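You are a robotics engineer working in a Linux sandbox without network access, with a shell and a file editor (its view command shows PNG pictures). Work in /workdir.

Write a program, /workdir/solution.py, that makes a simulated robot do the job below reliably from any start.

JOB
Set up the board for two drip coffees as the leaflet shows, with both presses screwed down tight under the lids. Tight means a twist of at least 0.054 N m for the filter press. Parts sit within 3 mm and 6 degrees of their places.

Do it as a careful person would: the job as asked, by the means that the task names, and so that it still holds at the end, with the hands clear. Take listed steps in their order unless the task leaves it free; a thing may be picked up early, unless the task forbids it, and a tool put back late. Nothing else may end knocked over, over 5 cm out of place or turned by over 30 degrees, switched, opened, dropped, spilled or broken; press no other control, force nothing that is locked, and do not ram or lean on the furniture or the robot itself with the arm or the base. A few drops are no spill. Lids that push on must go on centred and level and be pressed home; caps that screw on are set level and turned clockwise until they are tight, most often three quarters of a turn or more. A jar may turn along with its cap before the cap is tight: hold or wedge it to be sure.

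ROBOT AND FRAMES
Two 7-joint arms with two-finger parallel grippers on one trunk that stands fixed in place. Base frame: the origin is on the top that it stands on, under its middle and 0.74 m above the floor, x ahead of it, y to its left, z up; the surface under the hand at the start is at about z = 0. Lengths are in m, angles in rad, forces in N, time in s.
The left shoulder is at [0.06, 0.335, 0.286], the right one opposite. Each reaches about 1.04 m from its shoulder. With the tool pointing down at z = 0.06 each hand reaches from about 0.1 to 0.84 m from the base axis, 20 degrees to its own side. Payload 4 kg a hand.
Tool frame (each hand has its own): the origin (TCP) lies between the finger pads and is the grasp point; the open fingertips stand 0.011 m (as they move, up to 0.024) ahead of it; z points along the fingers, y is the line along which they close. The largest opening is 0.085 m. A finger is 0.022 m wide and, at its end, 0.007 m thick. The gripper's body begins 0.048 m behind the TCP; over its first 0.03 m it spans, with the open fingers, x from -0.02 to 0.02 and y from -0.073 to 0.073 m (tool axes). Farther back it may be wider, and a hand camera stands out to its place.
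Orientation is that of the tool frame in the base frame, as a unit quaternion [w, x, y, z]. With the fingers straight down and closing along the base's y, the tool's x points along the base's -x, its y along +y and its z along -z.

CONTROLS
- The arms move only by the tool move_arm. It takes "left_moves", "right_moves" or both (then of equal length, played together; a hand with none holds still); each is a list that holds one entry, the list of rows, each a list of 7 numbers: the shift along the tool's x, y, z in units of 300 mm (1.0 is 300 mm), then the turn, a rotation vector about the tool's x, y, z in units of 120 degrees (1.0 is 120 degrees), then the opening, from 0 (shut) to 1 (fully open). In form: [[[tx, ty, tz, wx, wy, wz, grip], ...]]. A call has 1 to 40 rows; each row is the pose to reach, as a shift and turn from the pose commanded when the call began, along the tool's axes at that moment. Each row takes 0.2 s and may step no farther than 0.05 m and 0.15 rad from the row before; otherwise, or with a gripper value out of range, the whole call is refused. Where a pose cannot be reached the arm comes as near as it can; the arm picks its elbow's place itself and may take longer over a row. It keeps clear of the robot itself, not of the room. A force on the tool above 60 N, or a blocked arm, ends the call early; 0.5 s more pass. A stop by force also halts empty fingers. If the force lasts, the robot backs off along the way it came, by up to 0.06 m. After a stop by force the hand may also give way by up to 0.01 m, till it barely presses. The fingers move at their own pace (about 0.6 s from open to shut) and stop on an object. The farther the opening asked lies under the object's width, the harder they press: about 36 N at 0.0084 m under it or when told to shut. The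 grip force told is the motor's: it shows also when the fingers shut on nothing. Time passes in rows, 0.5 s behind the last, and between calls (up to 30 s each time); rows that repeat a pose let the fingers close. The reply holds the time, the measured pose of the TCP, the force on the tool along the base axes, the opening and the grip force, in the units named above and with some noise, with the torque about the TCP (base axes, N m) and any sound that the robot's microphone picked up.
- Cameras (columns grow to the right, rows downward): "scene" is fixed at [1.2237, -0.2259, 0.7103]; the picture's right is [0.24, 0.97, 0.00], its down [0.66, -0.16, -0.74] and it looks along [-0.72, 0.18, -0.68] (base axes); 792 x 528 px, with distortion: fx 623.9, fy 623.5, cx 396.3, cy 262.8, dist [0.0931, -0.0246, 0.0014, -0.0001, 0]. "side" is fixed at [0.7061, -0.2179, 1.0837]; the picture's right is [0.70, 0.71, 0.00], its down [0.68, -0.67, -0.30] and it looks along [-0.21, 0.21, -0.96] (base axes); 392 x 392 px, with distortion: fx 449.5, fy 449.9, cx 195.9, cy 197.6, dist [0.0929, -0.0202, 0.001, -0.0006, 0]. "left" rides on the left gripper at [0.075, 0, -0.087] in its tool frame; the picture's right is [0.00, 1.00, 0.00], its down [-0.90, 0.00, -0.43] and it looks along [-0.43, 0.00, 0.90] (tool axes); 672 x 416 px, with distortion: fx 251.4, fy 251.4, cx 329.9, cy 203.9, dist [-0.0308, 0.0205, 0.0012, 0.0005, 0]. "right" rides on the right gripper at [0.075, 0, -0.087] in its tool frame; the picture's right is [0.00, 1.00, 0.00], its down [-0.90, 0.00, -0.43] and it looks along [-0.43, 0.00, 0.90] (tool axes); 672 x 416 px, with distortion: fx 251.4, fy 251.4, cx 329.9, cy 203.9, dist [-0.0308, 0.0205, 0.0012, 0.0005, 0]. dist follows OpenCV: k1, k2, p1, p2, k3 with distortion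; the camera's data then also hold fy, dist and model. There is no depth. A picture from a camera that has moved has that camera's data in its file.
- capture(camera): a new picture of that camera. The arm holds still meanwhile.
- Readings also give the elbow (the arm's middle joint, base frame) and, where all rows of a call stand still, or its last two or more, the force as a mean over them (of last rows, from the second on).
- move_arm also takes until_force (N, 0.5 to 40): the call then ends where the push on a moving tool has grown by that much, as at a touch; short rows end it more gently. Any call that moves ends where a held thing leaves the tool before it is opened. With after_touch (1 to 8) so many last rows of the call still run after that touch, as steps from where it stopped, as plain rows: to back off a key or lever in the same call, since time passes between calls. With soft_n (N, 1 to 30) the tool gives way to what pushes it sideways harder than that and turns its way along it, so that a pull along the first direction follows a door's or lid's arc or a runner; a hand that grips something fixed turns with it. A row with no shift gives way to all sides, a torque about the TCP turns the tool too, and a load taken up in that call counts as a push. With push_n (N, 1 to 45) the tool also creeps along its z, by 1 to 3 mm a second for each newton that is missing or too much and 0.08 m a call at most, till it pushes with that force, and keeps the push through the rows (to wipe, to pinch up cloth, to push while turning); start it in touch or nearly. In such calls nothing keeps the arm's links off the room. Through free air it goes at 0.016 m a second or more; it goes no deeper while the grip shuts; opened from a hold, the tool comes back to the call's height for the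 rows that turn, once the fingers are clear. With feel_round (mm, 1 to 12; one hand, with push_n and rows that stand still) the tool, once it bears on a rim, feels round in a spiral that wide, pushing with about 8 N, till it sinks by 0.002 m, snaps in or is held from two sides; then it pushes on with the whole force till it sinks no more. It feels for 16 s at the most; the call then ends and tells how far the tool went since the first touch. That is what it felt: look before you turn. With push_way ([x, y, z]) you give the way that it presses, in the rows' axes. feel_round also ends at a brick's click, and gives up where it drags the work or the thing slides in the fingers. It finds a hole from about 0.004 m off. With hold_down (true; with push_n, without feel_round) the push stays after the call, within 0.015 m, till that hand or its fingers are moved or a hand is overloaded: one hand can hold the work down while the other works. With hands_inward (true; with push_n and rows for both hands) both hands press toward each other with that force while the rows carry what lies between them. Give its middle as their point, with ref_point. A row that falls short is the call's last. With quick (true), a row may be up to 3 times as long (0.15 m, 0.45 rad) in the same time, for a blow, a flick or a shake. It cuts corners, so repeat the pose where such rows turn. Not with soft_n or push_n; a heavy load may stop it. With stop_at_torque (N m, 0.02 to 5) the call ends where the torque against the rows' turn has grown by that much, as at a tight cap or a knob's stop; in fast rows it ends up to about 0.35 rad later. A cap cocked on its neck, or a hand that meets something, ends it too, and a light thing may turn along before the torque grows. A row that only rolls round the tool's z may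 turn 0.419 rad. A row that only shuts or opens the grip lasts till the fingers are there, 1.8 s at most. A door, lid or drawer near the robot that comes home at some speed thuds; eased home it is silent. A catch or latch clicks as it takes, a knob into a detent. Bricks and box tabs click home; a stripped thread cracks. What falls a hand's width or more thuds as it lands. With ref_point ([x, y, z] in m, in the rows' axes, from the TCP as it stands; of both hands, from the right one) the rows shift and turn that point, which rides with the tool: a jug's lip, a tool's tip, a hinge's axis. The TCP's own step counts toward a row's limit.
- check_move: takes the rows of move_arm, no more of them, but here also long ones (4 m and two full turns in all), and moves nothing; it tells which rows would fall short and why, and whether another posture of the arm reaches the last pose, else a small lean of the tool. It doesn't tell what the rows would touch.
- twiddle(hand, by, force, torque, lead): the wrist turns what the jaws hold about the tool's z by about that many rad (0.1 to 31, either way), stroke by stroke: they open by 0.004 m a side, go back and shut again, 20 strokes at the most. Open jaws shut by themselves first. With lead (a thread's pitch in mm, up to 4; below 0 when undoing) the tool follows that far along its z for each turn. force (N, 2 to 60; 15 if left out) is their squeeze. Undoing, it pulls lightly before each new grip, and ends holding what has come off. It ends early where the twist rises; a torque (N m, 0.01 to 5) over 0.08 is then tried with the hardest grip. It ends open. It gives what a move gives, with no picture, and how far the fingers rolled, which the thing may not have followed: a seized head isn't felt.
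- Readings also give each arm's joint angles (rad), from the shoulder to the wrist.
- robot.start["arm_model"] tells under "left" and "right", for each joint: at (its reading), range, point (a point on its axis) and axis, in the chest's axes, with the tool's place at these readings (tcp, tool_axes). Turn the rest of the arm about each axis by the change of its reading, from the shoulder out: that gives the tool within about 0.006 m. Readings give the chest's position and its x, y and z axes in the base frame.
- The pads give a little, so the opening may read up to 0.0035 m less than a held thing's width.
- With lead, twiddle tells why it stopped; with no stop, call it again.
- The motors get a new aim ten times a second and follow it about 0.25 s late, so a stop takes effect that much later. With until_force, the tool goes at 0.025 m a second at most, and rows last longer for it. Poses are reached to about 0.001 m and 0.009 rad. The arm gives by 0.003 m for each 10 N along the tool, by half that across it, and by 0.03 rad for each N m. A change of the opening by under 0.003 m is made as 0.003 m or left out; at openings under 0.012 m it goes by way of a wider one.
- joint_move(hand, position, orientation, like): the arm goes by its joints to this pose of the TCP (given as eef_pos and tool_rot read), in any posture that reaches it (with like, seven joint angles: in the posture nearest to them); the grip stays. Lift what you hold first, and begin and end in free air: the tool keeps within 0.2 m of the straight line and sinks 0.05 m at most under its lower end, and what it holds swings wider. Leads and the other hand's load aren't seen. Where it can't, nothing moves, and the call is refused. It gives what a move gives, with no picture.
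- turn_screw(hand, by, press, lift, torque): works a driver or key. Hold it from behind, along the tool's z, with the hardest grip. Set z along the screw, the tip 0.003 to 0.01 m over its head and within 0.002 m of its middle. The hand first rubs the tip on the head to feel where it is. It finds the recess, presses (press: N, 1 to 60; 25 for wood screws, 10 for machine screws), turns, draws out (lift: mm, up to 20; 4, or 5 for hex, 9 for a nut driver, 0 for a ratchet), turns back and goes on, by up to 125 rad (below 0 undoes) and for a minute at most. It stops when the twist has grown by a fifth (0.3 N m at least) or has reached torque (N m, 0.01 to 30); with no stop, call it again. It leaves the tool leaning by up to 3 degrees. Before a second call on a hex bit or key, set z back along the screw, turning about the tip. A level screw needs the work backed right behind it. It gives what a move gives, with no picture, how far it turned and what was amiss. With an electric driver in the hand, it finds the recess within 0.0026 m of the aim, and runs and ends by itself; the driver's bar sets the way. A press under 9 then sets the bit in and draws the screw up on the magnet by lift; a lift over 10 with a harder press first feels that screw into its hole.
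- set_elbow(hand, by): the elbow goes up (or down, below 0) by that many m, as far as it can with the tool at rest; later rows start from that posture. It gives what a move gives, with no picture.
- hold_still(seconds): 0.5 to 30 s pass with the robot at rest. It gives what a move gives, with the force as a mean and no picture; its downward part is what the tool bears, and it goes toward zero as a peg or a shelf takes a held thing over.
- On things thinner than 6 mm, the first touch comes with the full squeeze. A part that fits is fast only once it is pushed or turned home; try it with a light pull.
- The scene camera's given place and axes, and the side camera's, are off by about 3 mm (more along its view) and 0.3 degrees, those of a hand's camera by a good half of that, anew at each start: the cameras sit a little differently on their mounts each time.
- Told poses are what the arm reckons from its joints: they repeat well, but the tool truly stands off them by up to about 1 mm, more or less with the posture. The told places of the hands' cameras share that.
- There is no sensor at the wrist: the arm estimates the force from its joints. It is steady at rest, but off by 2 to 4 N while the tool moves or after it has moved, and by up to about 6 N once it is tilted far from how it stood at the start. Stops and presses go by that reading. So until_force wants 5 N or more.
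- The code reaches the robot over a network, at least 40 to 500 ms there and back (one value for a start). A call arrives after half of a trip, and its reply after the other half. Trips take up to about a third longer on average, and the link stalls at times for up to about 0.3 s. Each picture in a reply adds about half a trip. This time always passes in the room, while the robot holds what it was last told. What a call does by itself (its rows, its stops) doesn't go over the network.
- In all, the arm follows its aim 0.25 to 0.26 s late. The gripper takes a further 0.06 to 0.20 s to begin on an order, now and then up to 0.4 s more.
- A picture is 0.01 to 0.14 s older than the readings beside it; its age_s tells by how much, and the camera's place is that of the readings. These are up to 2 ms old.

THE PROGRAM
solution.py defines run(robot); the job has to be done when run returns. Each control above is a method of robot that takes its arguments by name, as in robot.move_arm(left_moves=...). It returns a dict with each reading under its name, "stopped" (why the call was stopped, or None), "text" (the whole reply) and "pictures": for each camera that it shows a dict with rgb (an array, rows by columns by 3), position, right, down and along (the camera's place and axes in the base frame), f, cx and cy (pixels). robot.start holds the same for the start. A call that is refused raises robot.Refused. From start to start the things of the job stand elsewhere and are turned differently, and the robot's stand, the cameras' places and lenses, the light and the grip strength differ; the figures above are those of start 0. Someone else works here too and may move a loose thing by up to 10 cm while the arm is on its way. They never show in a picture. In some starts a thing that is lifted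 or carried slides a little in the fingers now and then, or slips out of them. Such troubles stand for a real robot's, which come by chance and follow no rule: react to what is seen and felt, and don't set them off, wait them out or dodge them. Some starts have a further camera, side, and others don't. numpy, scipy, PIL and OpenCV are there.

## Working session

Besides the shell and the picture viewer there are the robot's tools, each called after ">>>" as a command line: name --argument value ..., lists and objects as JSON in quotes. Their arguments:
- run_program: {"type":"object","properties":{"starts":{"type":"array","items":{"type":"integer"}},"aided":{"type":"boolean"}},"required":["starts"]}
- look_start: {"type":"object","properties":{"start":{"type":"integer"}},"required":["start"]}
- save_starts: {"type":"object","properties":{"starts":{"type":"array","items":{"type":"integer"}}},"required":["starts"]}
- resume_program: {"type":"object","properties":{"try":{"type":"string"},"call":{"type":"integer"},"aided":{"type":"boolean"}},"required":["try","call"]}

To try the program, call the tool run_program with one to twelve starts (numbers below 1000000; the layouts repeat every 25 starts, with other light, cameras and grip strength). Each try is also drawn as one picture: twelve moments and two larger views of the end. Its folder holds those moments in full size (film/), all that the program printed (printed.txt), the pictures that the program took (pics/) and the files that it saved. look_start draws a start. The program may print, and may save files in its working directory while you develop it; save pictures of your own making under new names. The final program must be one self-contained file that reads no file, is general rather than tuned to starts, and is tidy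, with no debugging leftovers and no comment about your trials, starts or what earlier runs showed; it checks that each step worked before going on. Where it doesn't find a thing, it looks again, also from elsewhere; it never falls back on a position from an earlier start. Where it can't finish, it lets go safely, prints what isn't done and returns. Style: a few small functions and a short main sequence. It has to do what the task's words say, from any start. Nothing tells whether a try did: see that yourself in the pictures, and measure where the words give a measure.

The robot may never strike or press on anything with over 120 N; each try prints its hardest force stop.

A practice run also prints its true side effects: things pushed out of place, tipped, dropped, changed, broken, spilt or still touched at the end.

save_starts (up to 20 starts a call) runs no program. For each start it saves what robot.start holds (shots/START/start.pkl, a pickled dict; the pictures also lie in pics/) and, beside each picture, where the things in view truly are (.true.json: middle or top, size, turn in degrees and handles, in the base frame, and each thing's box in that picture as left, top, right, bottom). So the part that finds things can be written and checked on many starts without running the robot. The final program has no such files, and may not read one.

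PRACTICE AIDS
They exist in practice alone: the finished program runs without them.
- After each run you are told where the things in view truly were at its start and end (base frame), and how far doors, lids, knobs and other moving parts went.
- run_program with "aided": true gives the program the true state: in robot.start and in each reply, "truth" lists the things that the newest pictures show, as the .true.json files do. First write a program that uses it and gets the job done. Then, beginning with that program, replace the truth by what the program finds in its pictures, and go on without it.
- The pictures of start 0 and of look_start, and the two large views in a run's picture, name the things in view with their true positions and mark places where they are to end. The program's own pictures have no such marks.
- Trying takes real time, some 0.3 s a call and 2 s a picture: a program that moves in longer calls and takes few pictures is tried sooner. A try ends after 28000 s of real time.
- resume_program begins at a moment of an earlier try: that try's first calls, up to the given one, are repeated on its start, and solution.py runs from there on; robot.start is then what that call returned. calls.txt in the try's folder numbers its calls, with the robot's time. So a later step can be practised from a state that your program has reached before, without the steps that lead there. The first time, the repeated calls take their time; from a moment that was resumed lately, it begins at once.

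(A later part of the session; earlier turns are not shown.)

```bash
cd /workdir; cat dev/p2_vision.py
```

```text
# ---------------------------------------------------------------- seeing

class View:
    """A picture as log brightness and redness, with its camera moved by a known error."""

    def __init__(self, picture, mount=np.zeros(6)):
        self.picture = picture
        axes = np.array([picture["right"], picture["down"], picture["along"]]).T
        self.position = picture["position"] + axes @ mount[:3]
        self.axes = axes @ Rotation.from_rotvec(mount[3:]).as_matrix()

    @cached_property
    def image(self):
        red, green, blue = cv2.split(np.log(np.float32(self.picture["rgb"]) + 12))
        return cv2.merge([(red + green + blue) / 3, red - green])

    def pixels(self, points):
        x, y, z = np.moveaxis((points - self.position) @ self.axes, -1, 0)
        x, y = x / np.maximum(z, 1e-3), y / np.maximum(z, 1e-3)
        camera, r = self.picture, np.minimum(x * x + y * y, 2.6)
        k1, k2, p1, p2, k3 = camera.get("dist", np.zeros(5))
        scale = 1 + r * (k1 + r * (k2 + r * k3)) + 2 * np.clip(p1 * y + p2 * x, -0.1, 0.1)
        return np.stack([camera["cx"] + camera["f"] * (x * scale + p2 * r),
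                         camera["cy"] + camera.get("fy", camera["f"]) * (y * scale + p1 * r)], -1)

    def plan(self, points):
        """The picture at a grid of points; NaN where it doesn't show them."""
        return cv2.remap(self.image, np.float32(self.pixels(points)), None, cv2.INTER_LINEAR,
                         borderValue=(np.nan, np.nan))


def grid(centre, reach, step):
    """A level square of points; x grows with the column and y with the row."""
    marks = step * np.arange(-round(reach / step), round(reach / step) + 1)
    return np.stack(np.broadcast_arrays(marks, marks[:, None], 0), -1) + centre


def frame(left, right, low, high, gap):
    """Pairs of points along a rectangle's sides: those within it, then those around it."""
    pairs = []
    for inset in (gap, -gap):
        pairs.append([(x, y) for x in np.linspace(left, right, 7)[1:-1] for y in (low + inset, high - inset)]
                     + [(x, y) for y in np.linspace(low, high, 5)[1:-1] for x in (left + inset, right - inset)])
    return np.array(pairs)


def board_outline(gap):
    x, y, z = BOARD
    return np.insert(frame(-x, x, -y, y, gap), 2, z, axis=2)


def leaflet_outline(gap):
    """The pale sheet against the room, and against the dark plan view printed on it."""
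    sheet = np.hstack([frame(-LEAFLET[0], LEAFLET[0], 0, 0.3, min(gap, 0.012)),
                       frame(0.01, 0.193, 0.013, 0.079, min(gap, 0.007))[::-1]])
    sheet[1, :16] = frame(-LEAFLET[0], LEAFLET[0], 0, 0.3, gap)[1]
    return sheet @ [(1, 0, 0), (0, np.cos(SLOPE), np.sin(SLOPE))] + [0, -LEAFLET[1], 0.003]


def search(views, outline, channels):
    """The place [x, y, yaw] where an outline stands out most in brightness and redness."""
    places = np.mgrid[0:1:0.025, -0.6:0.6:0.025, -np.pi:np.pi:np.pi / 12].reshape(3, -1).T
    steps = np.mgrid[-1:2, -1:2, -5:6:5].reshape(3, -1).T
    for gap in 0.03 * 0.7 ** np.arange(7):
        points = np.float32(on_table(places, outline(gap).reshape(-1, 3)))
        score = 0
        for view in views:
            seen = np.vstack([view.plan(part) for part in np.array_split(points, 4)]) @ channels
            score += np.nan_to_num(np.clip(np.subtract(*np.hsplit(seen, 2)), -1, 1)).mean(1)
        best = places[np.argsort(-score)[:600]]
        places = np.unique((best[:, None] + steps * gap / 3).reshape(-1, 3), axis=0)
    return best[0]


def find_leaflet(views):
    return search(views, leaflet_outline, np.float32([2.5, 2.5]))


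def find_board(views):
    return search(views, board_outline, np.float32([0, 1.6]))


def edge_field(image, pixel):
    """Edges as vectors at twice their normal's angle, up to 1 long; pixel: the picture's, in cells."""
    image = cv2.GaussianBlur(image * np.float32([1, 2]), (0, 0), 0.6 * pixel)
    down, right = np.nan_to_num(np.gradient(image, axis=(0, 1))) * pixel
    edges = ((right + 1j * down) ** 2).sum(-1) / ((right ** 2 + down ** 2).sum(-1) + 0.03 ** 2)
    return np.float32(np.dstack([edges.real, edges.imag]))


def ring_map(view, rings, centre, reach, step):
    """For a thing at each point of a grid: how well edges run along its rings, up to 1."""
    maps = []
    for radius, height in rings:
        margin, point = round(radius / step) + 4, centre + [0, 0, height]
        pixel = max(step, np.linalg.norm(point - view.position) / view.picture["f"])
        edges = edge_field(view.plan(grid(point, (round(reach / step) + margin) * step, step)), pixel / step)
        spokes = grid(0, margin * step, step) @ [1, 1j, 0]
        band = np.exp(-0.5 * ((abs(spokes) - radius) / (0.9 * pixel)) ** 2)
        kernel = band * np.exp(2j * np.angle(spokes)) / band.sum()
        maps.append(cv2.matchTemplate(edges, np.float32(np.dstack([kernel.real, kernel.imag])), cv2.TM_CCORR))
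    return np.average(maps, 0, np.sqrt(rings)[:, 0])


def centred(view, ring, foot):
    """The place near foot about which the picture of a ring is most alike all the way round."""
    radii = ring[0] + np.linspace(-0.0018, 0.0018, 13)
    spokes = radii[:, None, None] * direction(np.linspace(0, 2 * np.pi, 90, endpoint=False)) + [0, 0, ring[1]]
    for reach in (0.0024, 0.0005):
        feet = grid(foot, reach, reach / 5).reshape(-1, 3)
        plans = view.plan(feet[:, None] + spokes.reshape(-1, 3)).reshape(len(feet), len(radii), -1, 2)
        slopes = np.nan_to_num(np.tanh((plans[:, 2:] - plans[:, :-2]) * [5, 10]))
        foot = feet[(slopes.mean(2) ** 2).sum((1, 2)).argmax()]
    return foot


def locate(view, rings, guess, reach):
    """The foot of the thing with these rings within reach of the guess; None if it isn't there."""
    scores = ring_map(view, rings, guess, reach, 0.001)
    LAST.append(scores.max())
    if scores.max() > 0.5:
        return centred(view, rings[0], grid(guess, reach, 0.001).reshape(-1, 3)[scores.argmax()])
LAST=[]


def handle_yaw(view, foot):
    """The direction in which a chamber's two dark handles stand out from it."""
    yaws = np.arange(0, np.pi, 0.005)
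    spokes = direction(yaws[:, None, None] + [[0], [np.pi]])
    axis = foot + spokes * np.linspace(0.029, 0.036, 8)[:, None] + [0, 0, HANDLE_AXIS]
    across = np.cross(spokes, axis - view.position)
    across /= np.linalg.norm(across, axis=-1, keepdims=True)
    outer, inner = (np.array([view.plan((axis + side * across).reshape(len(yaws), -1, 3))[..., 0]
                              for side in (-offset, offset)]) for offset in (0.005, 0.003))
    edges = np.nan_to_num(np.tanh(2 * (outer - inner))).reshape(2, len(yaws), 2, -1).mean(-1)
    return yaws[(edges.min(0) + edges.mean(0)).sum(-1).argmax()]


def sight(view, part, reach):
    """Note where the part stands in the view."""
    foot = locate(view, part.kind.rings, part.foot, reach)
    if foot is None:
        raise Trouble(f"a {part.name} is not where it was")
    part.foot = foot
    if part.name == "chamber":
        part.yaw = handle_yaw(view, foot)


def sight_seat(view, table, slot):
    """The middle of what takes the next part in a slot: the recess, or the rim on top."""
    if rim := table.rim(slot):
        sight(view, rim, 0.02)
        return rim.foot * [1, 1, 0]
    seen = locate(view, RECESS, table.recess(slot) + [0, 0, BOARD[2]], 0.02)
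    if seen is None:
        raise Trouble("the board is not where it was")
    return seen * [1, 1, 0]


def sightings(view):
    """All that looks like a loose part in one view, by its rings and the colour of its top."""
    centre = view.position - view.axes[:, 2] * view.position[2] / view.axes[2, 2]
    points = grid(centre, 0.4, 0.002)
    for name, kind in KINDS.items():
        scores = ring_map(view, kind.rings, centre, 0.4, 0.002)
        peaks = (scores > kind.match) & (scores == cv2.dilate(scores, np.ones((15, 15))))
        radius, height = kind.rings[-1]
        for foot, score in zip(points[peaks], scores[peaks]):
            top, around = (np.nanmedian(view.plan(grid(foot + [0, 0, z], reach, reach / 5)), (0, 1))
                           for reach, z in ((0.55 * radius, height), (0.08, 0)))
            shade, redness = top - around
            if kind.shade[0] < shade < kind.shade[1] and redness < (0.12 if name == "glass" else 0.42):
                yield Sighting(name, foot, score - kind.match + 0.1, view.position)


def add_parts(table, seen, least):
    """Give the table the parts that it lacks, first those that most sightings agree on."""
    while seen := [s for s in seen if table.lacks(s.name) and table.could_show(s)]:
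        groups = [[o for o in seen if o.name == s.name and np.linalg.norm(o.foot - s.foot) < 0.01] for s in seen]
        supports = [sum(s.weight for s in group) for group in groups]
        if max(supports) < least:
            return
        best = groups[np.argmax(supports)]
        table.parts.append(Part(best[0].name, np.mean([s.foot for s in best], 0) * [1, 1, 0]))
        table.parts[-1].support=sum(s.weight for s in best)


def odd_spots(views, table):
    """Spots clear of all known things that look less green than their surroundings, plainest first."""
    spots, walls = on_table(table.leaflet, np.mgrid[-0.7:0.7:0.008, -0.65:0:0.008, 0:1].reshape(3, -1).T), table.walls()
    spots = spots[(table.gap(spots, 0.02) > 0) & (spots @ walls[:, :3].T < walls[:, 3]).all(1)]
    circle = direction(np.linspace(0, 2 * np.pi, 12, endpoint=False))
    inner, outer = (np.array([view.plan(spots[:, None] + radius * circle + [0, 0, 0.02])[..., 1] for view in views])
                    for radius in (0.008, 0.05))
    redness = np.ma.median(np.ma.masked_invalid(inner.mean(-1) - np.sort(outer)[..., 8]), 0).filled(0)
    spots = spots[np.argsort(-redness)]
    for _ in range(8):
        yield spots[0]
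        spots = spots[np.linalg.norm(spots - spots[0], axis=1) > 0.05]


def fallen_edges(fall, places, eye):
    """Lines along the edges of a part that lies with its waist at x, y and its foot towards yaw."""
    lines = [direction(np.linspace(0, 2 * np.pi, 17)) * radius + [0, 0, height] for radius, height in fall.rings]
    lines += [np.linspace((s * r0, 0, h0), (s * r1, 0, h1), 17) for r0, h0, r1, h1 in fall.sides for s in (-1, 1)]
    waist = places * [1, 1, 0] + [0, 0, fall.width / 2 * np.sin(fall.lean)]
    axis = np.cos(fall.lean) * UP[:3] - np.sin(fall.lean) * direction(places[:, 2])
    across = np.cross(axis, waist - eye)
    across /= np.linalg.norm(across, axis=1, keepdims=True)
    axes = np.stack([across, np.cross(axis, across), axis], 1)
    return (waist - fall.waist * axis)[:, None, None] + np.array(lines) @ axes[:, None]


def edge_match(view, lines, blur):
    """How well the picture's edges run along each line, up to 1."""
    edges = cv2.GaussianBlur(edge_field(view.image, 1), (0, 0), blur)
    pixels = np.float32(view.pixels(lines))
    pieces = np.diff(pixels, axis=2) @ [1, 1j] + 1e-6
    middles = (pixels[:, :, 1:] + pixels[:, :, :-1]).reshape(len(lines), -1, 2) / 2
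    seen = (cv2.remap(edges, middles, None, cv2.INTER_LINEAR) @ [1, 1j]).reshape(pieces.shape)
    return -(seen * pieces.conj() ** 2 / abs(pieces)).real.sum(-1) / abs(pieces).sum(-1)


def find_fallen(views, name, spot):
    """The best fit of a fallen part near a spot in close views, and by how much it beats the bar."""
    fall, yaws = FALLS[name], np.arange(0, 2 * np.pi, np.pi / 12)[:, None, None]
    places = (grid(spot, 0.024, 0.006) + direction(yaws) * (KINDS[name].height / 2 - fall.waist)
              + yaws[..., None] * UP[:3])
    steps = np.mgrid[-1:2, -1:2, -30:31:30].reshape(3, -1).T
    for gap in 0.006 * 0.7 ** np.arange(6):
        places = np.unique(places.reshape(-1, 3), axis=0)
        matches = np.mean([edge_match(view, fallen_edges(fall, places, view.position), 500 * gap)
                           for view in views], 0)
        scores = 0.7 * matches.mean(1) + 0.3 * matches.min(1)
        best = places[np.argsort(-scores)[:150]]
        places = best[:, None] + steps * gap / 3
    print("fallen", name, spot.round(3), best[0].round(3), scores.max().round(2), matches[scores.argmax()].round(2))
    return scores.max() - fall.match, Part(name, best[0] * [1, 1, 0], best[0, 2], fallen=True)


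def fit_mount(pictures, board):
    """The hand camera's error and the board's place that explain the recesses in the pictures."""
    recesses = np.array([(slot * PITCH, 0, BOARD[2]) for slot in (-1, 0, 1)])

    def misses(values, marks):
        pixels = [View(picture, values[:6]).pixels(on_table(values[6:], recess[None])) - pixel
                  for picture, recess, pixel in marks]
        return np.r_[np.ravel(pixels) / 0.4, values[:6] / [0.002, 0.002, 0.004, 0.003, 0.003, 0.003]]

    values = np.r_[np.zeros(6), board]
    for reach in (0.02, 0.004, 0.003):
        marks = [(view.picture, recess, view.pixels(seen))
                 for view in (View(picture, values[:6]) for picture in pictures)
                 for recess, guess in zip(recesses, on_table(values[6:], recesses))
                 if (seen := locate(view, RECESS, guess, reach)) is not None]
        if len(marks) < 10:
            raise Trouble("the board's recesses are not in sight")
        values = least_squares(misses, values, args=(marks,), loss="soft_l1", x_scale=0.001).x
    print("marks", len(marks), np.abs(misses(values, marks)).mean().round(2), (values[:6] * 1000).round(1))
    return values[:6], values[6:]
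```

```bash
cd /workdir; cat dev/p3_arm.py
```

```text
# ---------------------------------------------------------------- the table and the arms

@dataclass
class Table:
    """Where things stand, as last seen. Board and leaflet are placed by [x, y, yaw]."""
    leaflet: np.ndarray
    board: np.ndarray
    free_points: list
    parts: list = field(default_factory=list)

    def recess(self, slot):
        return on_table(self.board, [(slot * PITCH, 0, 0)])[0]

    def stack(self, slot):
        return sorted((p for p in self.parts if p.slot == slot), key=lambda p: p.kind.seat)

    def rim(self, slot):
        """The topmost part in a slot, but for a press, which sits inside its chamber."""
        return next((p for p in self.stack(slot)[::-1] if p.name != "press"), None)

    def top(self, slot):
        rim = self.rim(slot)
        return rim.foot[2] + rim.kind.height if rim else BOARD[2]

    def loose(self, name=None):
        return [p for p in self.parts if p.slot is None and name in (None, p.name)]

    def lacks(self, name):
        return sum(p.name == name for p in self.parts) < sum(step[0] == name for step in STEPS)

    def could_show(self, sighting):
        """Whether a part has room there, and nothing known lies in the line of sight."""
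        top = sighting.foot + [0, 0, KINDS[sighting.name].rings[0][1]]
        sight_line = top + np.linspace(-top[2], 0.4, 60)[:, None] * (sighting.eye - top) / (sighting.eye - top)[2]
        back_wall = self.walls()[2]
        return (self.gap(sighting.foot, 0.015) > 0 and self.gap(sight_line, 0).min() > -0.005
                and back_wall[:3] @ sighting.foot < back_wall[3])

    def move_board(self, place):
        """Note a new place for the board and all on it; its ends keep their nearest sense."""
        turn = wrap(place[2] - self.board[2], np.pi)
        self.board = np.r_[place[:2], self.board[2] + turn]
        for part in self.parts:
            if part.slot is not None:
                part.foot[:2], part.yaw = self.recess(part.slot)[:2], part.yaw + turn

    def blocks(self):
        """The board and the wedge of the leaflet, each as its planes."""
        sides = [(1, 0, 0), (-1, 0, 0), (0, 1, 0)]
        slope = (0, -np.sin(SLOPE), np.cos(SLOPE))
        reach = [*LEAFLET[[0, 0, 1, 2]], LEAFLET[1] * np.sin(SLOPE) + 0.002]
        return [faces(self.board, sides + [(0, -1, 0), (0, 0, 1)], BOARD[[0, 0, 1, 1, 2]]),
                faces(self.leaflet, sides + [(0, 0, 1), slope], reach)]

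    def walls(self):
        """Where walls may be: behind the leaflet, and past the outermost things at both ends."""
        along = (np.array(self.free_points) - self.leaflet * [1, 1, 0]) @ direction(self.leaflet[2])
        ends = [max(along.max(), LEAFLET[0]) + 0.125, max(-along.min(), LEAFLET[0]) + 0.125]
        return faces(self.leaflet, [(1, 0, 0), (-1, 0, 0), (0, 1, 0)], ends + [0.13])

    def gap(self, centres, radii, more=(), skip=None):
        """The gap between each ball and the nearest thing, but for parts that stand at skip."""
        parts = [p for p in self.parts if skip is None or np.hypot(*(p.foot - skip)[:2]) > 0.02]
        posts = np.array(TRUNK + list(more) + [(*p.foot, p.kind.radius, p.kind.height) for p in parts])
        x, y, z = np.moveaxis(centres[..., None, :] - posts[:, :3], -1, 0)
        gap = np.maximum(np.hypot(x, y) - posts[:, 3], abs(z) - posts[:, 4]).min(-1)
        for planes in self.blocks():
            gap = np.minimum(gap, (centres @ planes[:, :3].T - planes[:, 3]).max(-1))
        return gap - radii


class Arm:
    """One arm: its moves, its grip and its camera. The other arm rests while it works."""

    def __init__(self, robot, side, table):
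        self.robot, self.side, self.table = robot, side, table
        self.reply = robot.start
        self.aim = self.pose()             # the pose last commanded, which rows start from
        self.opening = FULL_OPENING
        self.other = self.rest_pose = self.load = None
        self.resting = False
        self.load_offset = np.zeros(3)     # the held part's foot in the tool frame
        self.load_tilt = 0.0               # the tool's tilt at which that part is upright
        self.mount = np.zeros(6)           # the camera's error: shift and turn in its own axes

    def reading(self, name):
        return np.array(self.reply[f"{self.side}_{name}"])

    def pose(self):
        axes = Rotation.from_quat(np.roll(self.reading("tool_rot"), -1)).as_matrix()
        heading = np.arctan2(axes[0, 1], -axes[1, 1])
        return np.r_[self.reading("eef_pos"), heading, np.arctan2(axes[:, 2] @ direction(heading), -axes[2, 2])]

    def azimuth(self, point):
        x, y = np.moveaxis(np.asarray(point)[..., :2] - SHOULDERS[self.side][:2], -1, 0)
        return np.arctan2(y, x)

    def rows(self, poses):
        axes = tool_axes(self.aim)
        turns = Rotation.from_matrix(axes.T @ tool_axes(poses)).as_rotvec() / np.radians(120)
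        grip = np.full(len(poses), self.opening / FULL_OPENING)
        return {f"{self.side}_moves": [np.c_[(poses[:, :3] - self.aim[:3]) @ axes / 0.3, turns, grip].tolist()]}

    def move(self, path, step=0.045, **options):
        """Take the tool straight through one pose or several. Tell whether it got to the end."""
        self.resting = False
        path = np.vstack([self.aim, path])
        path[:, 3] = np.unwrap(path[:, 3])
        change = np.diff(path, axis=0)
        turns = np.linalg.norm(change[:, 3:], axis=1)
        length = np.r_[0, np.maximum(np.linalg.norm(change[:, :3], axis=1) / step, turns / 0.125).cumsum()]
        marks = np.linspace(0, length[-1], int(length[-1]) + 2)[1:]
        poses = np.stack([np.interp(marks, length, column) for column in path.T], 1)
        for part in np.array_split(poses, -(-len(poses) // (40 if turns.sum() < 2.9 else 22))):
            self.reply = self.robot.move_arm(**self.rows(part), **options)
            if "commanded pose is now the measured one" in self.reply["text"]:
                self.aim = self.pose()
                return False
            if self.reply["stopped"]:
                line = np.linspace(self.aim, part[-1], 1000)
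                miss = line - self.pose()
                self.aim = line[(np.linalg.norm(miss[:, :3], axis=1) + 0.02 * abs(wrap(miss[:, 3]))).argmin()]
                return False
            self.aim = part[-1]
        return True

    def go(self, path, **options):
        if not self.move(path, **options):
            raise Trouble(f"the {self.side} arm was stopped on its way")

    def swing(self, joints):
        """Go to a posture by the joints, which keeps the elbow up."""
        _, _, (tcp,), (axes,) = limbs(self.side, joints[None])
        like = np.insert(joints * JOINT_SENSES[self.side], 2, 0)
        orientation = np.roll(Rotation.from_matrix(axes).as_quat(), 1)
        self.reply = self.robot.joint_move(hand=self.side, position=tcp.tolist(),
                                           orientation=orientation.tolist(), like=like.tolist())
        self.aim, self.resting = self.pose(), False
        if self.reply["stopped"]:
            raise Trouble(f"the {self.side} arm was stopped on its way")

    def grip(self, opening):
        self.opening = opening
        self.reply = self.robot.move_arm(**self.rows(self.aim[None]))

    def holds(self, part):
        return abs(self.reading("gripper_width") - part.kind.width) < (0.01 if part.fallen else 0.003)

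    def balls(self):
        if self.load is None:
            return hand_balls(self.opening)
        kind = self.load.kind
        middle = self.load_offset + tool_axes(np.r_[0, 0, 0, 0, self.load_tilt])[2] * kind.height / 2
        return np.vstack([hand_balls(kind.width), [*middle, np.hypot(kind.radius, kind.height / 2)]])

    def room(self, joints, balls, skip=None):
        """The least gap around hand and arm in each posture; negative where it can't be taken."""
        other = []
        if self.other.rest_pose is not None:
            other_joints = posture(self.other.side, self.other.rest_pose[None])
            (centres,), radii = arm_balls(self.other.side, other_joints, hand_balls(FULL_OPENING)[-8:])
            other = np.c_[centres, radii + 0.02, radii + 0.02]
        able = ((joints > JOINT_LIMITS[0]) & (joints < JOINT_LIMITS[1])).all(1)
        room = np.full(len(joints), -1.0)
        if able.any():
            centres, radii = arm_balls(self.side, joints[able], balls)
            walls = self.table.walls()
            to_walls = (walls[:, 3] - centres[:, :len(balls)] @ walls[:, :3].T).min(-1) - balls[:, 3]
            room[able] = np.c_[self.table.gap(centres, radii, other, skip), to_walls].min(1)
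        return room

    def rank(self, ways, costs, balls, skip=None):
        """Those ways (a few poses each) that are free, with their costs, the best first."""
        joints = posture(self.side, ways.reshape(-1, 5))
        room = self.room(joints, balls, skip) * (abs(joints[:, [3, 5]]) < EASY_ROLLS).all(1)
        room = room.reshape(len(ways), -1).min(1)
        costs = costs + 60 * np.maximum(0.02 - room, 0)
        return [(costs[i], ways[i]) for i in np.argsort(costs) if room[i] > 0.004]

    def route(self, goal):
        """Up, round the shoulder and down, as low and as straight as leaves room."""
        ends, balls = np.array([self.aim, goal]), self.balls()
        polar, roll = to_polar(self.side, ends), self.reading("joint angles")[4] * JOINT_SENSES[self.side][3]
        enough = min(0.03, self.room(posture(self.side, ends), balls).min() - 0.003)
        best, best_room = None, min(0.008, enough)
        for height, between in detours(polar):
            tops = polar + np.maximum(height - ends[:, 2:3], 0) * UP
            up, down = (from_polar(self.side, within_span(np.linspace(*leg, 10)))
                        for leg in zip(polar, tops))
            vias = from_polar(self.side, within_span([tops[0], *between, tops[1]]))
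            vias = posture(self.side, vias, roll * np.eye(len(vias))[0])
            sweep = np.linspace(vias[:-1], vias[1:], 30).reshape(-1, 6)
            room = self.room(np.vstack([posture(self.side, np.vstack([up, down])), sweep]), balls).min()
            if room > best_room:
                best, best_room = (up, vias, down[::-1]), room
            if room >= enough:
                break
        return best

    def follow(self, up, vias, down):
        if np.ptp(up, axis=0).max() > 0.004:
            self.go(up)
        for first, last in zip(vias, vias[1:]):
            for joints in np.linspace(first, last, int(np.linalg.norm((last - first)[:5]) / 1.1) + 2)[1:]:
                self.swing(joints)
        self.aim = down[0]
        if np.ptp(down, axis=0).max() > 0:
            self.go(down)

    def hop(self, goal):
        """Go straight to a pose nearby, if the way is free. Tell whether it was."""
        line = np.linspace(self.aim, goal + TURN * (self.aim[3] + wrap(goal[3] - self.aim[3]) - goal[3]), 16)
        if (np.linalg.norm((goal - self.aim)[:3]) > 0.1 or np.ptp(tool_axes(line)[..., 2], axis=0).max() > 0.15
                or self.room(posture(self.side, line), self.balls()).min() < 0.008):
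            return False
        self.go(goal)
        return True

    def raise_elbow(self):
        """Rows let the elbow drift sideways, where its room has not been checked."""
        (elbow,), *_ = limbs(self.side, posture(self.side, self.aim[None]))
        if np.linalg.norm(self.reading("elbow") - elbow) > 0.06:
            self.reply = self.robot.set_elbow(hand=self.side, by=0.2)

    def travel(self, ranked):
        """Go to the first pose of the best way that can be followed, and return that way."""
        if self.other.rest_pose is not None:
            self.other.rest()
        self.raise_elbow()
        for _, way in ranked[:12]:
            try:
                if not self.hop(way[0]):
                    if not (route := self.route(way[0])):
                        continue
                    self.follow(*route)
                if not self.robot.check_move(**self.rows(way)).get(f"{self.side} hand would fall short"):
                    return way
            except self.robot.Refused as refusal:
                print("REFUSED", refusal)
        raise Trouble(f"the {self.side} arm finds no way")

    def unfold(self):
        """Turn the camera outwards, so that the wrist can roll either way, and go to rest."""
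        position = self.pose()[:3] * [1, 1, 0] + [0, 0, 0.36]
        self.swing(posture(self.side, np.r_[position, self.azimuth(position), 0][None])[0])
        self.rest()

    def rest(self):
        """Wait high up, clear of the table and of the other arm."""
        if not self.resting:
            poses = from_polar(self.side, [(a, 0.27, 0.58, 0, np.pi / 2) for a in np.linspace(-0.9, 0.9, 13)])
            self.rest_pose = self.travel(self.rank(poses[:, None], abs(wrap(poses[:, 3])), self.balls()))[0]
            self.resting = True
```

```bash
cd /workdir; cat dev/p4_skills.py
```

```text
# ---------------------------------------------------------------- looking around

def look(arm):
    return View(arm.robot.capture(camera=arm.side)["pictures"][arm.side], arm.mount)


def fixed_views(robot):
    names = [name for name in robot.start["pictures"] if name not in SHOULDERS]
    return [View(robot.capture(camera=name)["pictures"][name]) for name in names]


def overlook(arm, point, turn=0.0, distance=0.44):
    """A view from above with the point in its middle."""
    turns, tilts = np.mgrid[-0.9:0.91:0.3, 0:1.1:0.15].reshape(2, -1)
    poses = np.stack(np.broadcast_arrays(*point, arm.azimuth(point) + turns, tilts), -1)
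    poses[:, :3] -= tool_axes(poses) @ (LENS + distance * SIGHT)
    arm.travel(arm.rank(poses[:, None], abs(tilts - 0.4) + 0.3 * abs(turns - turn), hand_balls(FULL_OPENING)))
    if arm.opening < FULL_OPENING:
        arm.grip(FULL_OPENING)
    return look(arm)


def overlooks(arm, aims, distance):
    """Views of those points, each given with a turn, that the arm can get to."""
    views = []
    for point, turn in aims:
        with suppress(Trouble):
            views.append(overlook(arm, point, turn, distance))
    return views


def look_down(arm, slot, heading=None):
    """A close view from straight above a slot of the board, at about the given heading."""
    point = arm.table.recess(slot) + [0, 0, arm.table.top(slot) + (0.135 if arm.load else 0.08)]
    headings = arm.azimuth(point) + np.linspace(-1.9, 1.9, 39)
    poses = np.c_[point - ASIDE * direction(headings), headings, 0 * headings]
    costs = abs(wrap(headings - (arm.aim[3] if heading is None else heading)))
    arm.travel(arm.rank(poses[:, None], costs, arm.balls()))
    return look(arm)


def calibrate(arm):
    """Find the board, and how the hand camera sits from its recesses seen from several sides."""
    table, pictures = arm.table, []
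    views = [overlook(arm, table.recess(0))] + fixed_views(arm.robot)
    table.leaflet, table.board = find_leaflet(views), find_board(views)
    for slot, height, turn in [(0, .2, 1.4), (-1, .11, 1.4), (1, .11, 0), (-1, .2, 0), (1, .2, -1.4), (0, .11, -1.4)]:
        turns = np.linspace(-1.5, 1.5, 16)
        point = table.recess(slot) + [0, 0, height]
        poses = np.stack(np.broadcast_arrays(*point, arm.azimuth(point) + turns, 0), -1)
        arm.travel(arm.rank(poses[:, None], abs(turns - turn), arm.balls()))
        pictures.append(look(arm).picture)
    arm.mount, table.board = fit_mount(pictures, table.board)


def follow_board(arm):
    """Find the board again, and measure its place by what shows in its outer slots."""
    table = arm.table
    table.move_board(find_board([look(arm)] + fixed_views(arm.robot)))
    first, last = (sight_seat(look_down(arm, slot), table, slot) for slot in (-1, 1))
    table.move_board(np.r_[(first + last)[:2] / 2, np.arctan2(*(last - first)[1::-1])])


def examine(main, spot):
    """Look at a spot from close by for a part that the table lacks, standing or fallen over."""
    table = main.table
    arm = min(main, main.other, key=lambda arm: abs(np.linalg.norm(spot - SHOULDERS[arm.side]) - 0.6))
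    views = overlooks(arm, [(spot, turn) for turn in (-0.8, 0, 0.8)], 0.26)
    add_parts(table, [s for view in views for s in sightings(view)], 0.25)
    fits = [find_fallen(views, name, spot) for name in FALLS if views and table.lacks(name)]
    margin, part = max(fits, key=lambda fit: fit[0], default=(0, None))
    if margin > 0 and table.gap(part.foot, 0.005) > 0:
        table.parts.append(part)


def survey(main):
    """Look the table over from both hands; while parts lack, from other places and from close by."""
    table, views, seen = main.table, [], []
    for shift, turn, least in ((0, 0, 0.18), (0.13, 0.6, 0.3), (-0.13, -0.6, 0.42)):
        points = np.linspace((-0.45, -0.3, 0), (0.45, -0.3, 0), 4) + [shift + CHANCE.uniform(-0.02, 0.02), 0, 0]
        aims = [(point, turn) for point in on_table(table.leaflet, points)]
        new = overlooks(main, aims, 0.44) + overlooks(main.other, aims, 0.44)
        views += new
        seen += [sighting for view in new for sighting in sightings(view)]
        table.leaflet = find_leaflet(new + fixed_views(main.robot))
        table.parts = [p for p in table.parts if p.slot is not None]
        add_parts(table, seen, least)
        table.free_points += [p.foot for p in table.parts]
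        print("survey", len(views), " ".join(f"{p.name[:2]}{p.support:.1f}" for p in table.loose()))
        if not any(map(table.lacks, KINDS)):
            return
    for spot in odd_spots(views, table):
        if any(map(table.lacks, KINDS)):
            examine(main, spot)
    table.free_points += [p.foot for p in table.parts]


# ---------------------------------------------------------------- picking and placing

def open_for(part):
    return min(part.kind.width + 0.022, 0.08)


def ways_in(goals):
    """For each goal: poses on the ways to it, along the tool and from above, and the goal."""
    return np.stack([backed_off(goals, HOVER), goals + UP * HOVER, goals + UP * HOVER / 2,
                     backed_off(goals, HOVER / 2), goals], 1)


def standing_grasps(arm, part, tilts):
    """Poses that hold a standing part, and their costs."""
    turn, tilt = (a.ravel() for a in np.meshgrid(np.arange(-1.8, 1.81, 0.12), tilts))
    headings = arm.azimuth(part.foot) + turn
    tips = tip_height(part, headings)
    costs = 3 * abs(tilt) + (0.2 + abs(tilt)) * abs(turn) + 40 * (tips - part.kind.tips)
    return grasp_poses(part, part.foot, headings, tilt, tips), costs


def righting_tilt(fall, turn, tilt):
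    """The tilt at which a fallen part will stand, and whether the tool can take it.

    The part is held at tilt, with its foot along the heading (turn 0) or against it (turn pi).
    """
    tilt = tilt - fall.turn * np.sign(np.cos(turn))
    return tilt, (TILT_LIMITS[0] < tilt) & (tilt < TILT_LIMITS[1]) & (abs(np.sin(turn)) < 0.2)


def fallen_grasps(part):
    """Poses that hold a fallen part across its waist, and their costs."""
    fall = part.kind
    turns = np.add.outer([0, np.pi], [-0.5, -0.3, -0.15, 0, 0.15, 0.3, 0.5])
    turn, tilt = (a.ravel() for a in np.meshgrid(turns, np.linspace(*TILT_LIMITS, 18)))
    waists = np.broadcast_arrays(*part.foot[:2], fall.width / 2 * np.sin(fall.lean), part.yaw + turn, tilt)
    end, able = righting_tilt(fall, turn, tilt)
    costs = np.where(able, 2 + abs(tilt + end - 0.2), 6 + abs(tilt)) + 4 * abs(np.sin(turn))
    return backed_off(np.stack(waists, -1), finger_lead(fall.width) - PAST_WAIST), costs


def grasps(arm, part, tilts=(0.0,)):
    """The ways in which the arm can pick the part up, the best first."""
    goals, costs = fallen_grasps(part) if part.fallen else standing_grasps(arm, part, tilts)
    return arm.rank(ways_in(goals), costs, hand_balls(open_for(part)), part.foot)


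def approach(arm, part, tilts):
    """Look at the part from close by. Return the pose in which to grip it; None if it is gone."""
    arm.opening = open_for(part)
    for _ in range(3):
        *_, heading, tilt = goal = arm.travel(grasps(arm, part, tilts))[-1]
        arm.grip(open_for(part))
        if part.fallen:
            return goal
        foot, tips = part.foot, tip_height(part, heading)
        try:
            sight(look(arm), part, 0.015)
        except Trouble:
            break
        if np.linalg.norm(part.foot - foot) < 0.008 and tip_height(part, heading) == tips:
            return grasp_poses(part, part.foot, heading, tilt, tips)
    return None


def pick(arm, part, tilts=(0.0,)):
    """Grip the part, if it is still there once the fingers are around it. Tell whether it is lifted."""
    if (goal := approach(arm, part, tilts)) is None:
        return False
    arm.go(backed_off(goal, HOVER - 0.015))
    if arm.move(goal, step=0.006, until_force=10) and (
            part.fallen or locate(look(arm), part.kind.rings, part.foot, 0.004) is not None):
        arm.grip(0)
    if not arm.holds(part):
        arm.grip(open_for(part))
        arm.go(backed_off(goal, HOVER))
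        return False
    arm.load, arm.load_tilt = part, goal[4]
    arm.load_offset = (part.foot - goal[:3]) @ tool_axes(goal) * [1, 0, 1]
    arm.table.parts.remove(part)
    part.yaw -= goal[3]
    arm.go(goal + UP * HOVER, step=0.02)
    return True


def carrying_poses(arm, foot, headings):
    """Poses in which the held part stands upright at foot."""
    poses = np.stack(np.broadcast_arrays(*np.moveaxis(foot, -1, 0), headings, arm.load_tilt), -1)
    poses[..., :3] -= tool_axes(poses) @ arm.load_offset
    return poses


def carried_foot(arm, pose):
    return pose[:3] + tool_axes(pose) @ arm.load_offset


def put_down(arm, foot, heading, slot=None):
    """Lower the held part till it bears. If that is where it should, centre it and let go.

    A part that slips out on the way down is taken to lie below, till a look tells otherwise.
    """
    part, goal = arm.load, carrying_poses(arm, foot, heading)
    entry, centre = (0.012, foot) if slot is None else (arm.table.top(slot) - foot[2], arm.table.recess(slot))
    if (arm.move([goal + UP * HOVER, goal + UP * (entry + 0.03)], step=0.03)
            and arm.move(goal + UP * (entry + 0.009), step=0.01)):
        arm.move(goal - UP * 0.012, step=0.0015, until_force=6)
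    miss = arm.pose() - goal
    print("lowered", part.name, slot, (miss[:3] * 1000).round(1), arm.holds(part))
    if arm.holds(part):
        if not -0.0105 < miss[2] < np.clip(entry - 0.0025, 0.007, 0.012):
            arm.go(goal + UP * HOVER, step=0.02)
            raise Trouble(f"a {part.name} did not go into its place")
        arm.move(arm.aim + np.r_[(centre - foot - miss[:3])[:2], 0, 0, 0], step=0.001)
        arm.grip(open_for(part))
    part.foot, part.slot, part.yaw = foot, slot, part.yaw + heading
    arm.table.parts.append(part)
    arm.load = None
    arm.go(goal + UP * HOVER, step=0.02)


def free_spots(arm, main):
    """Ways to set the held part down in the open, the best where the main arm can pick it up."""
    table, part = arm.table, arm.load
    spots = on_table(table.leaflet, np.mgrid[-0.45:0.46:0.03, -0.5:-0.15:0.03, 0:1].reshape(3, -1).T)
    gap = table.gap(spots + [0, 0, 0.01], part.kind.radius)
    reach = np.hypot(*(spots - SHOULDERS[main.side])[:, :2].T)
    costs = 3 * abs(reach - 0.45) + 30 * np.maximum(0.08 - gap, 0) + 5 * (abs(reach - 0.48) > 0.18)
    costs += 0.4 * CHANCE.random(len(costs))
    spots, costs = spots[gap > 0.025], costs[gap > 0.025]
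    turns = np.linspace(-1.5, 1.5, 7)
    goals = carrying_poses(arm, spots[:, None], arm.azimuth(spots)[:, None] + turns).reshape(-1, 5)
    costs = (costs[:, None] + 0.3 * abs(turns)).ravel()
    return arm.rank(ways_in(goals)[:, 1:], costs, hand_balls(open_for(part)))


def set_aside(arm, ranked):
    """Set the held part down on the table by the best of these ways."""
    goal = arm.travel(ranked)[-1]
    put_down(arm, carried_foot(arm, goal), goal[3])


def lay_down(arm, main):
    """Lay the fallen part in the hand down where it is easiest to stand up, and look at it."""
    def cost(way):
        goal = way[1][-1]
        laid = replace(part, foot=carried_foot(arm, goal), yaw=part.yaw + goal[3])
        return 0.1 * way[0] + min([9] + [c for either in (arm, arm.other) for c, _ in grasps(either, laid)])

    part, ways = arm.load, free_spots(arm, main)
    set_aside(arm, sorted((ways[i] for i in CHANCE.permutation(len(ways))[:60]), key=cost))
    arm.table.parts.remove(part)
    examine(main, part.foot)


def stand_up(arm, main):
    """Set the fallen part in the hand on its foot, or else lay it down where that can be done."""
    part, fall, lying = arm.load, arm.load.kind, (arm.load_tilt, arm.load_offset)
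    tilt, able = righting_tilt(fall, part.yaw, arm.load_tilt)
    lean = fall.lean - fall.turn
    height = fall.waist * np.cos(lean) + fall.rings[0][0] * np.sin(lean)
    waist = UP[:3] * (finger_lead(fall.width) - PAST_WAIST)
    arm.load_tilt, arm.load_offset = tilt, waist - height * tool_axes(np.r_[0, 0, 0, 0, tilt])[2]
    if able and (ways := free_spots(arm, main)):
        set_aside(arm, ways)
        part.fallen = False
    else:
        arm.load_tilt, arm.load_offset = lying
        lay_down(arm, main)
    print("stood", part.name, not part.fallen, arm.side, arm.aim.round(2))


def pickups(main, parts):
    """Which arm can pick up which of these parts at which tilts, each choice with its cost."""
    return [(ranked[0][0] + 0.3 * (arm is not main) + 3 * (tilts is TILTS), arm, part, tilts)
            for part in parts for arm, tilts in ((main, (0.0,)), (main, TILTS), (main.other, TILTS))
            if (tilts is TILTS or not part.fallen) and (ranked := grasps(arm, part, tilts))]


def fetch(main, name):
    """Take a loose part upright into the main hand.

    One that is far off is first brought nearer, a fallen one stood up, a hemmed-in one freed.
    """
    table = main.table
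    for _ in range(8):
        wanted = table.loose(name)
        near = [p for p in table.loose() if any(np.linalg.norm(p.foot - w.foot) < 0.11 for w in wanted)]
        if not (choices := pickups(main, wanted) or pickups(main, near)):
            break
        _, arm, part, tilts = min(choices, key=lambda choice: choice[0])
        if not pick(arm, part, tilts):
            print("missed", part.name, part.foot.round(3), part.fallen)
            table.parts.remove(part)
            examine(main, part.foot)
            if table.lacks(part.name):
                raise Trouble(f"a {part.name} is not where it was")
        elif part.fallen:
            stand_up(arm, main)
        elif tilts is TILTS or part not in wanted:
            set_aside(arm, free_spots(arm, main))
        else:
            return
    raise Trouble(f"there is no {name} within reach")


def seatings(arm, foot):
    """Ways to bring the held part to foot; a chamber with its handles along the board."""
    turns = np.arange(-1.9, 1.91, 0.1)
    headings, costs = arm.azimuth(foot) + turns, 0.3 * abs(turns)
    if arm.load.name == "chamber":
        miss = wrap(headings + arm.load.yaw - arm.table.board[2], np.pi)
        headings, costs = headings - miss * (abs(miss) < 0.1), costs + 20 * abs(miss) * (abs(miss) >= 0.1)
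    return arm.rank(ways_in(carrying_poses(arm, foot, headings)), costs, hand_balls(open_for(arm.load)), foot)


def seat(arm, slot):
    """Look at what is to take the held part in a slot, and set the part on it."""
    table, height = arm.table, [0, 0, arm.load.kind.seat]
    for _ in range(3):
        ranked, offset = seatings(arm, table.recess(slot) + height), np.inf
        view = look_down(arm, slot, ranked[0][1][0, 3] if ranked else None)
        with suppress(Trouble):
            offset = sight_seat(view, table, slot) - table.recess(slot)
        print("seat", np.round(offset * 1000, 1))
        if np.linalg.norm(offset) < 0.0045:
            return put_down(arm, table.recess(slot) + offset + height, arm.travel(ranked)[0, 3], slot)
        follow_board(arm)
    raise Trouble("the board does not stay put")


def askew(table, chamber):
    """The turn that would bring a chamber's handles in line with the board."""
    return wrap(table.board[2] - chamber.yaw, np.pi)


def sits_well(arm, part):
    """Look whether an assembled part is centred in its slot, and a chamber in line."""
    view = look_down(arm, part.slot)
    if locate(view, part.kind.rings, part.foot, 0.012) is None:
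        arm.table.parts.remove(part)
    sight(view, part, 0.012)
    offset = np.linalg.norm((part.foot - arm.table.recess(part.slot))[:2])
    print("sits", part.name, part.slot, ((part.foot - arm.table.recess(part.slot))[:2] * 1000).round(1), round(np.degrees(askew(arm.table, part)), 1) if part.name == "chamber" else "", round(LAST[-1], 2))
    return offset < 0.0022 and (part.name != "chamber" or abs(askew(arm.table, part)) < 0.065)


# ---------------------------------------------------------------- screwing

def roll_range(arm, point):
    """Middle and width of the range of headings through which the hand can roll on a knob."""
    headings = arm.azimuth(point) + np.linspace(-1.9, 1.9, 39)
    joints = posture(arm.side, np.stack(np.broadcast_arrays(*point[:2], RIM_GRIP, headings, 0), -1))
    blocked = np.flatnonzero(np.r_[True, arm.room(joints, hand_balls(0.03), point) < 0.012, True])
    widest = np.diff(blocked).argmax()
    if blocked[widest + 1] - blocked[widest] < 9:
        raise Trouble("there is no room to turn a press")
    low, high = headings[blocked[widest]], headings[blocked[widest + 1] - 2]
    return (low + high) / 2, high - low


def reach_knob(arm, pose, opening):
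    """Bring the fingers down to a press's knob."""
    if arm.opening != opening:
        arm.grip(opening)
    arm.travel([(0, np.array([pose + UP * 0.025, pose]))])
    arm.go(pose, step=0.006, until_force=10)


def twist(arm, angle, force):
    """Turn clockwise while pushing down. The push bends the arm outwards, which is made up for."""
    spot, idle = arm.aim, arm.reading("force")[2]
    for _ in range(9):
        lacking = force + idle - arm.reading("force")[2]
        if lacking < 1.5:
            break
        depth = min(lacking / STIFFNESS, 0.004)
        shift = 0.3 * depth * direction(arm.azimuth(spot)) + 0.7 * (arm.pose() - spot)[:3]
        arm.go(arm.aim - [*shift[:2], depth, 0, 0], step=0.002)
    arm.go(arm.aim - angle * (TURN + UP * LEAD / (2 * np.pi)))
    pushed = arm.reading("force")
    arm.go(np.r_[spot[:2], arm.pose()[2] + 0.0005, arm.aim[3:]], step=0.003)
    Dev.pushed = pushed, idle


def turned_along(arm, chamber, heading):
    """Lift the hand off the knob and see how far the chamber has gone round with it."""
    before = chamber.yaw
    arm.go(arm.aim + UP * 0.025, step=0.015)
    sight(look_down(arm, chamber.slot, heading), chamber, 0.008)
    return (before - chamber.yaw + 0.4) % np.pi - 0.4


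def turn_knob(arm, slot, angle, lean):
    """Grip the knob, set the chamber straight by it (but for lean), and screw the press in.

    Return the turn that was made and how much of it the chamber went along with.
    """
    table = arm.table
    chamber, press = table.stack(slot)[-2:]
    middle, width = roll_range(arm, chamber.foot)
    angle = min(angle, width - 0.2, 2.4)
    start = middle + angle / 2
    heading = np.clip(start - askew(table, chamber) - lean, middle - width / 2, middle + width / 2)
    reach_knob(arm, np.r_[chamber.foot[:2], RIM_GRIP, heading, 0], 0.03)
    arm.grip(0)
    if not arm.holds(press):
        if not press.turned:
            table.parts.remove(press)
        raise Trouble("the grip missed a press")
    arm.go(np.r_[table.recess(slot)[:2], RIM_GRIP, start, 0], step=0.002)
    chamber.yaw += start - heading
    if angle:
        twist(arm, angle, 6)
    arm.grip(0.03)
    followed = turned_along(arm, chamber, start)
    press.turned += angle - followed
    if press.turned > 23 or followed > 0.1: print("knob", *np.degrees([angle, followed, press.turned, -askew(table, chamber)]).round(1), ((chamber.foot - table.recess(slot))[:2] * 1000).round(1), round(LAST[-1], 2))
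    return angle, followed


def tighten(arm, chamber):
    """Twist the knob with shut fingertips pressed hard on its top.

    Under that push the chamber only turns along at well over the twist that counts as tight.
    Return how far it did.
    """
    middle, _ = roll_range(arm, chamber.foot)
    reach_knob(arm, np.r_[chamber.foot[:2], KNOB_TOP + finger_lead(0) + 0.0015, middle + 0.5, 0], 0)
    twist(arm, 1.0, 23)
    followed = turned_along(arm, chamber, middle)
    print("tighten", round(np.degrees(followed), 1), Dev.pushed, ((chamber.foot - arm.table.recess(chamber.slot))[:2] * 1000).round(1))
    return followed


def screw_down(arm, slot):
    """Screw the press in till it takes the chamber along, tighten it, and set both straight."""
    chamber, press = arm.table.stack(slot)[-2:]
    sight(look_down(arm, slot), chamber, 0.008)
    for _ in range(50):
        if press.strained > 0.05:
            turn_knob(arm, slot, 0, 0)
            if sits_well(arm, chamber):
                return
            continue
        angle = max(THREAD - 0.4 - press.turned, 0.16, press.turned - THREAD - 0.5)
        angle, followed = turn_knob(arm, slot, angle, 0.07)
        if followed > 0.07 + 0.03 * angle:
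            turn_knob(arm, slot, 0, 0.07)
            press.strained += tighten(arm, chamber)
    raise Trouble("a press does not come tight")


# ---------------------------------------------------------------- the job

def install(main, name, slot):
    """Put a part of this name in its slot, and again if it does not sit well."""
    for _ in range(4):
        part = next((p for p in main.table.stack(slot) if p.name == name), None)
        if part is None:
            fetch(main, name)
        elif name == "press":
            return screw_down(main, slot)
        elif sits_well(main, part):
            return
        elif not pick(main, part):
            continue
        seat(main, slot)
    raise Trouble(f"a {name} does not sit well")


def free_hands(main):
    """Stand down whatever is still held, and draw the fingers clear of everything."""
    for arm in (main, main.other):
        if arm.load and arm.holds(arm.load):
            set_aside(arm, free_spots(arm, main))
        elif not arm.resting:
            arm.load = None
            arm.grip(min(arm.reading("gripper_width") + 0.015, FULL_OPENING))
            arm.move(arm.aim + UP * np.clip(0.21 - arm.aim[2], 0, 0.05))


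def persist(task, main, *details):
    """Do a task. After trouble, free the hands, look around anew and begin it again."""
    for attempt in range(8):
        try:
            if attempt:
                free_hands(main)
                survey(main)
            return task(main, *details)
        except (Trouble, main.robot.Refused) as trouble:
            print("Trouble:", trouble)
    raise Trouble("there was too much trouble")


def set_up(robot):
    """Both arms and a first idea of the table. Return the arm that suits the board best."""
    views = [View(picture) for picture in robot.start["pictures"].values()]
    free_points = [np.zeros(3), *SHOULDERS.values()] + [np.array(robot.start[f"{s}_eef_pos"]) for s in SHOULDERS]
    table = Table(find_leaflet(views), find_board(views), free_points)
    left, right = Arm(robot, "left", table), Arm(robot, "right", table)
    left.other, right.other = right, left
    return min(left, right, key=lambda arm: max(abs(np.hypot(*(table.recess(slot) - SHOULDERS[arm.side])[:2]) - 0.47)
                                                for slot in (-1, 1)))


def run(robot):
    main, steps = set_up(robot), list(STEPS)
    try:
        main.other.unfold()
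        main.unfold()
        persist(calibrate, main)
        persist(survey, main)
        while steps:
            persist(install, main, *steps[0])
            steps.pop(0)
    except (Trouble, robot.Refused) as trouble:
        print(f"Stopped, as {trouble}. Not done:", ", ".join(name for name, _ in steps))
        with suppress(Trouble, robot.Refused):
            free_hands(main)
    with suppress(Trouble, robot.Refused):
        main.rest()
```

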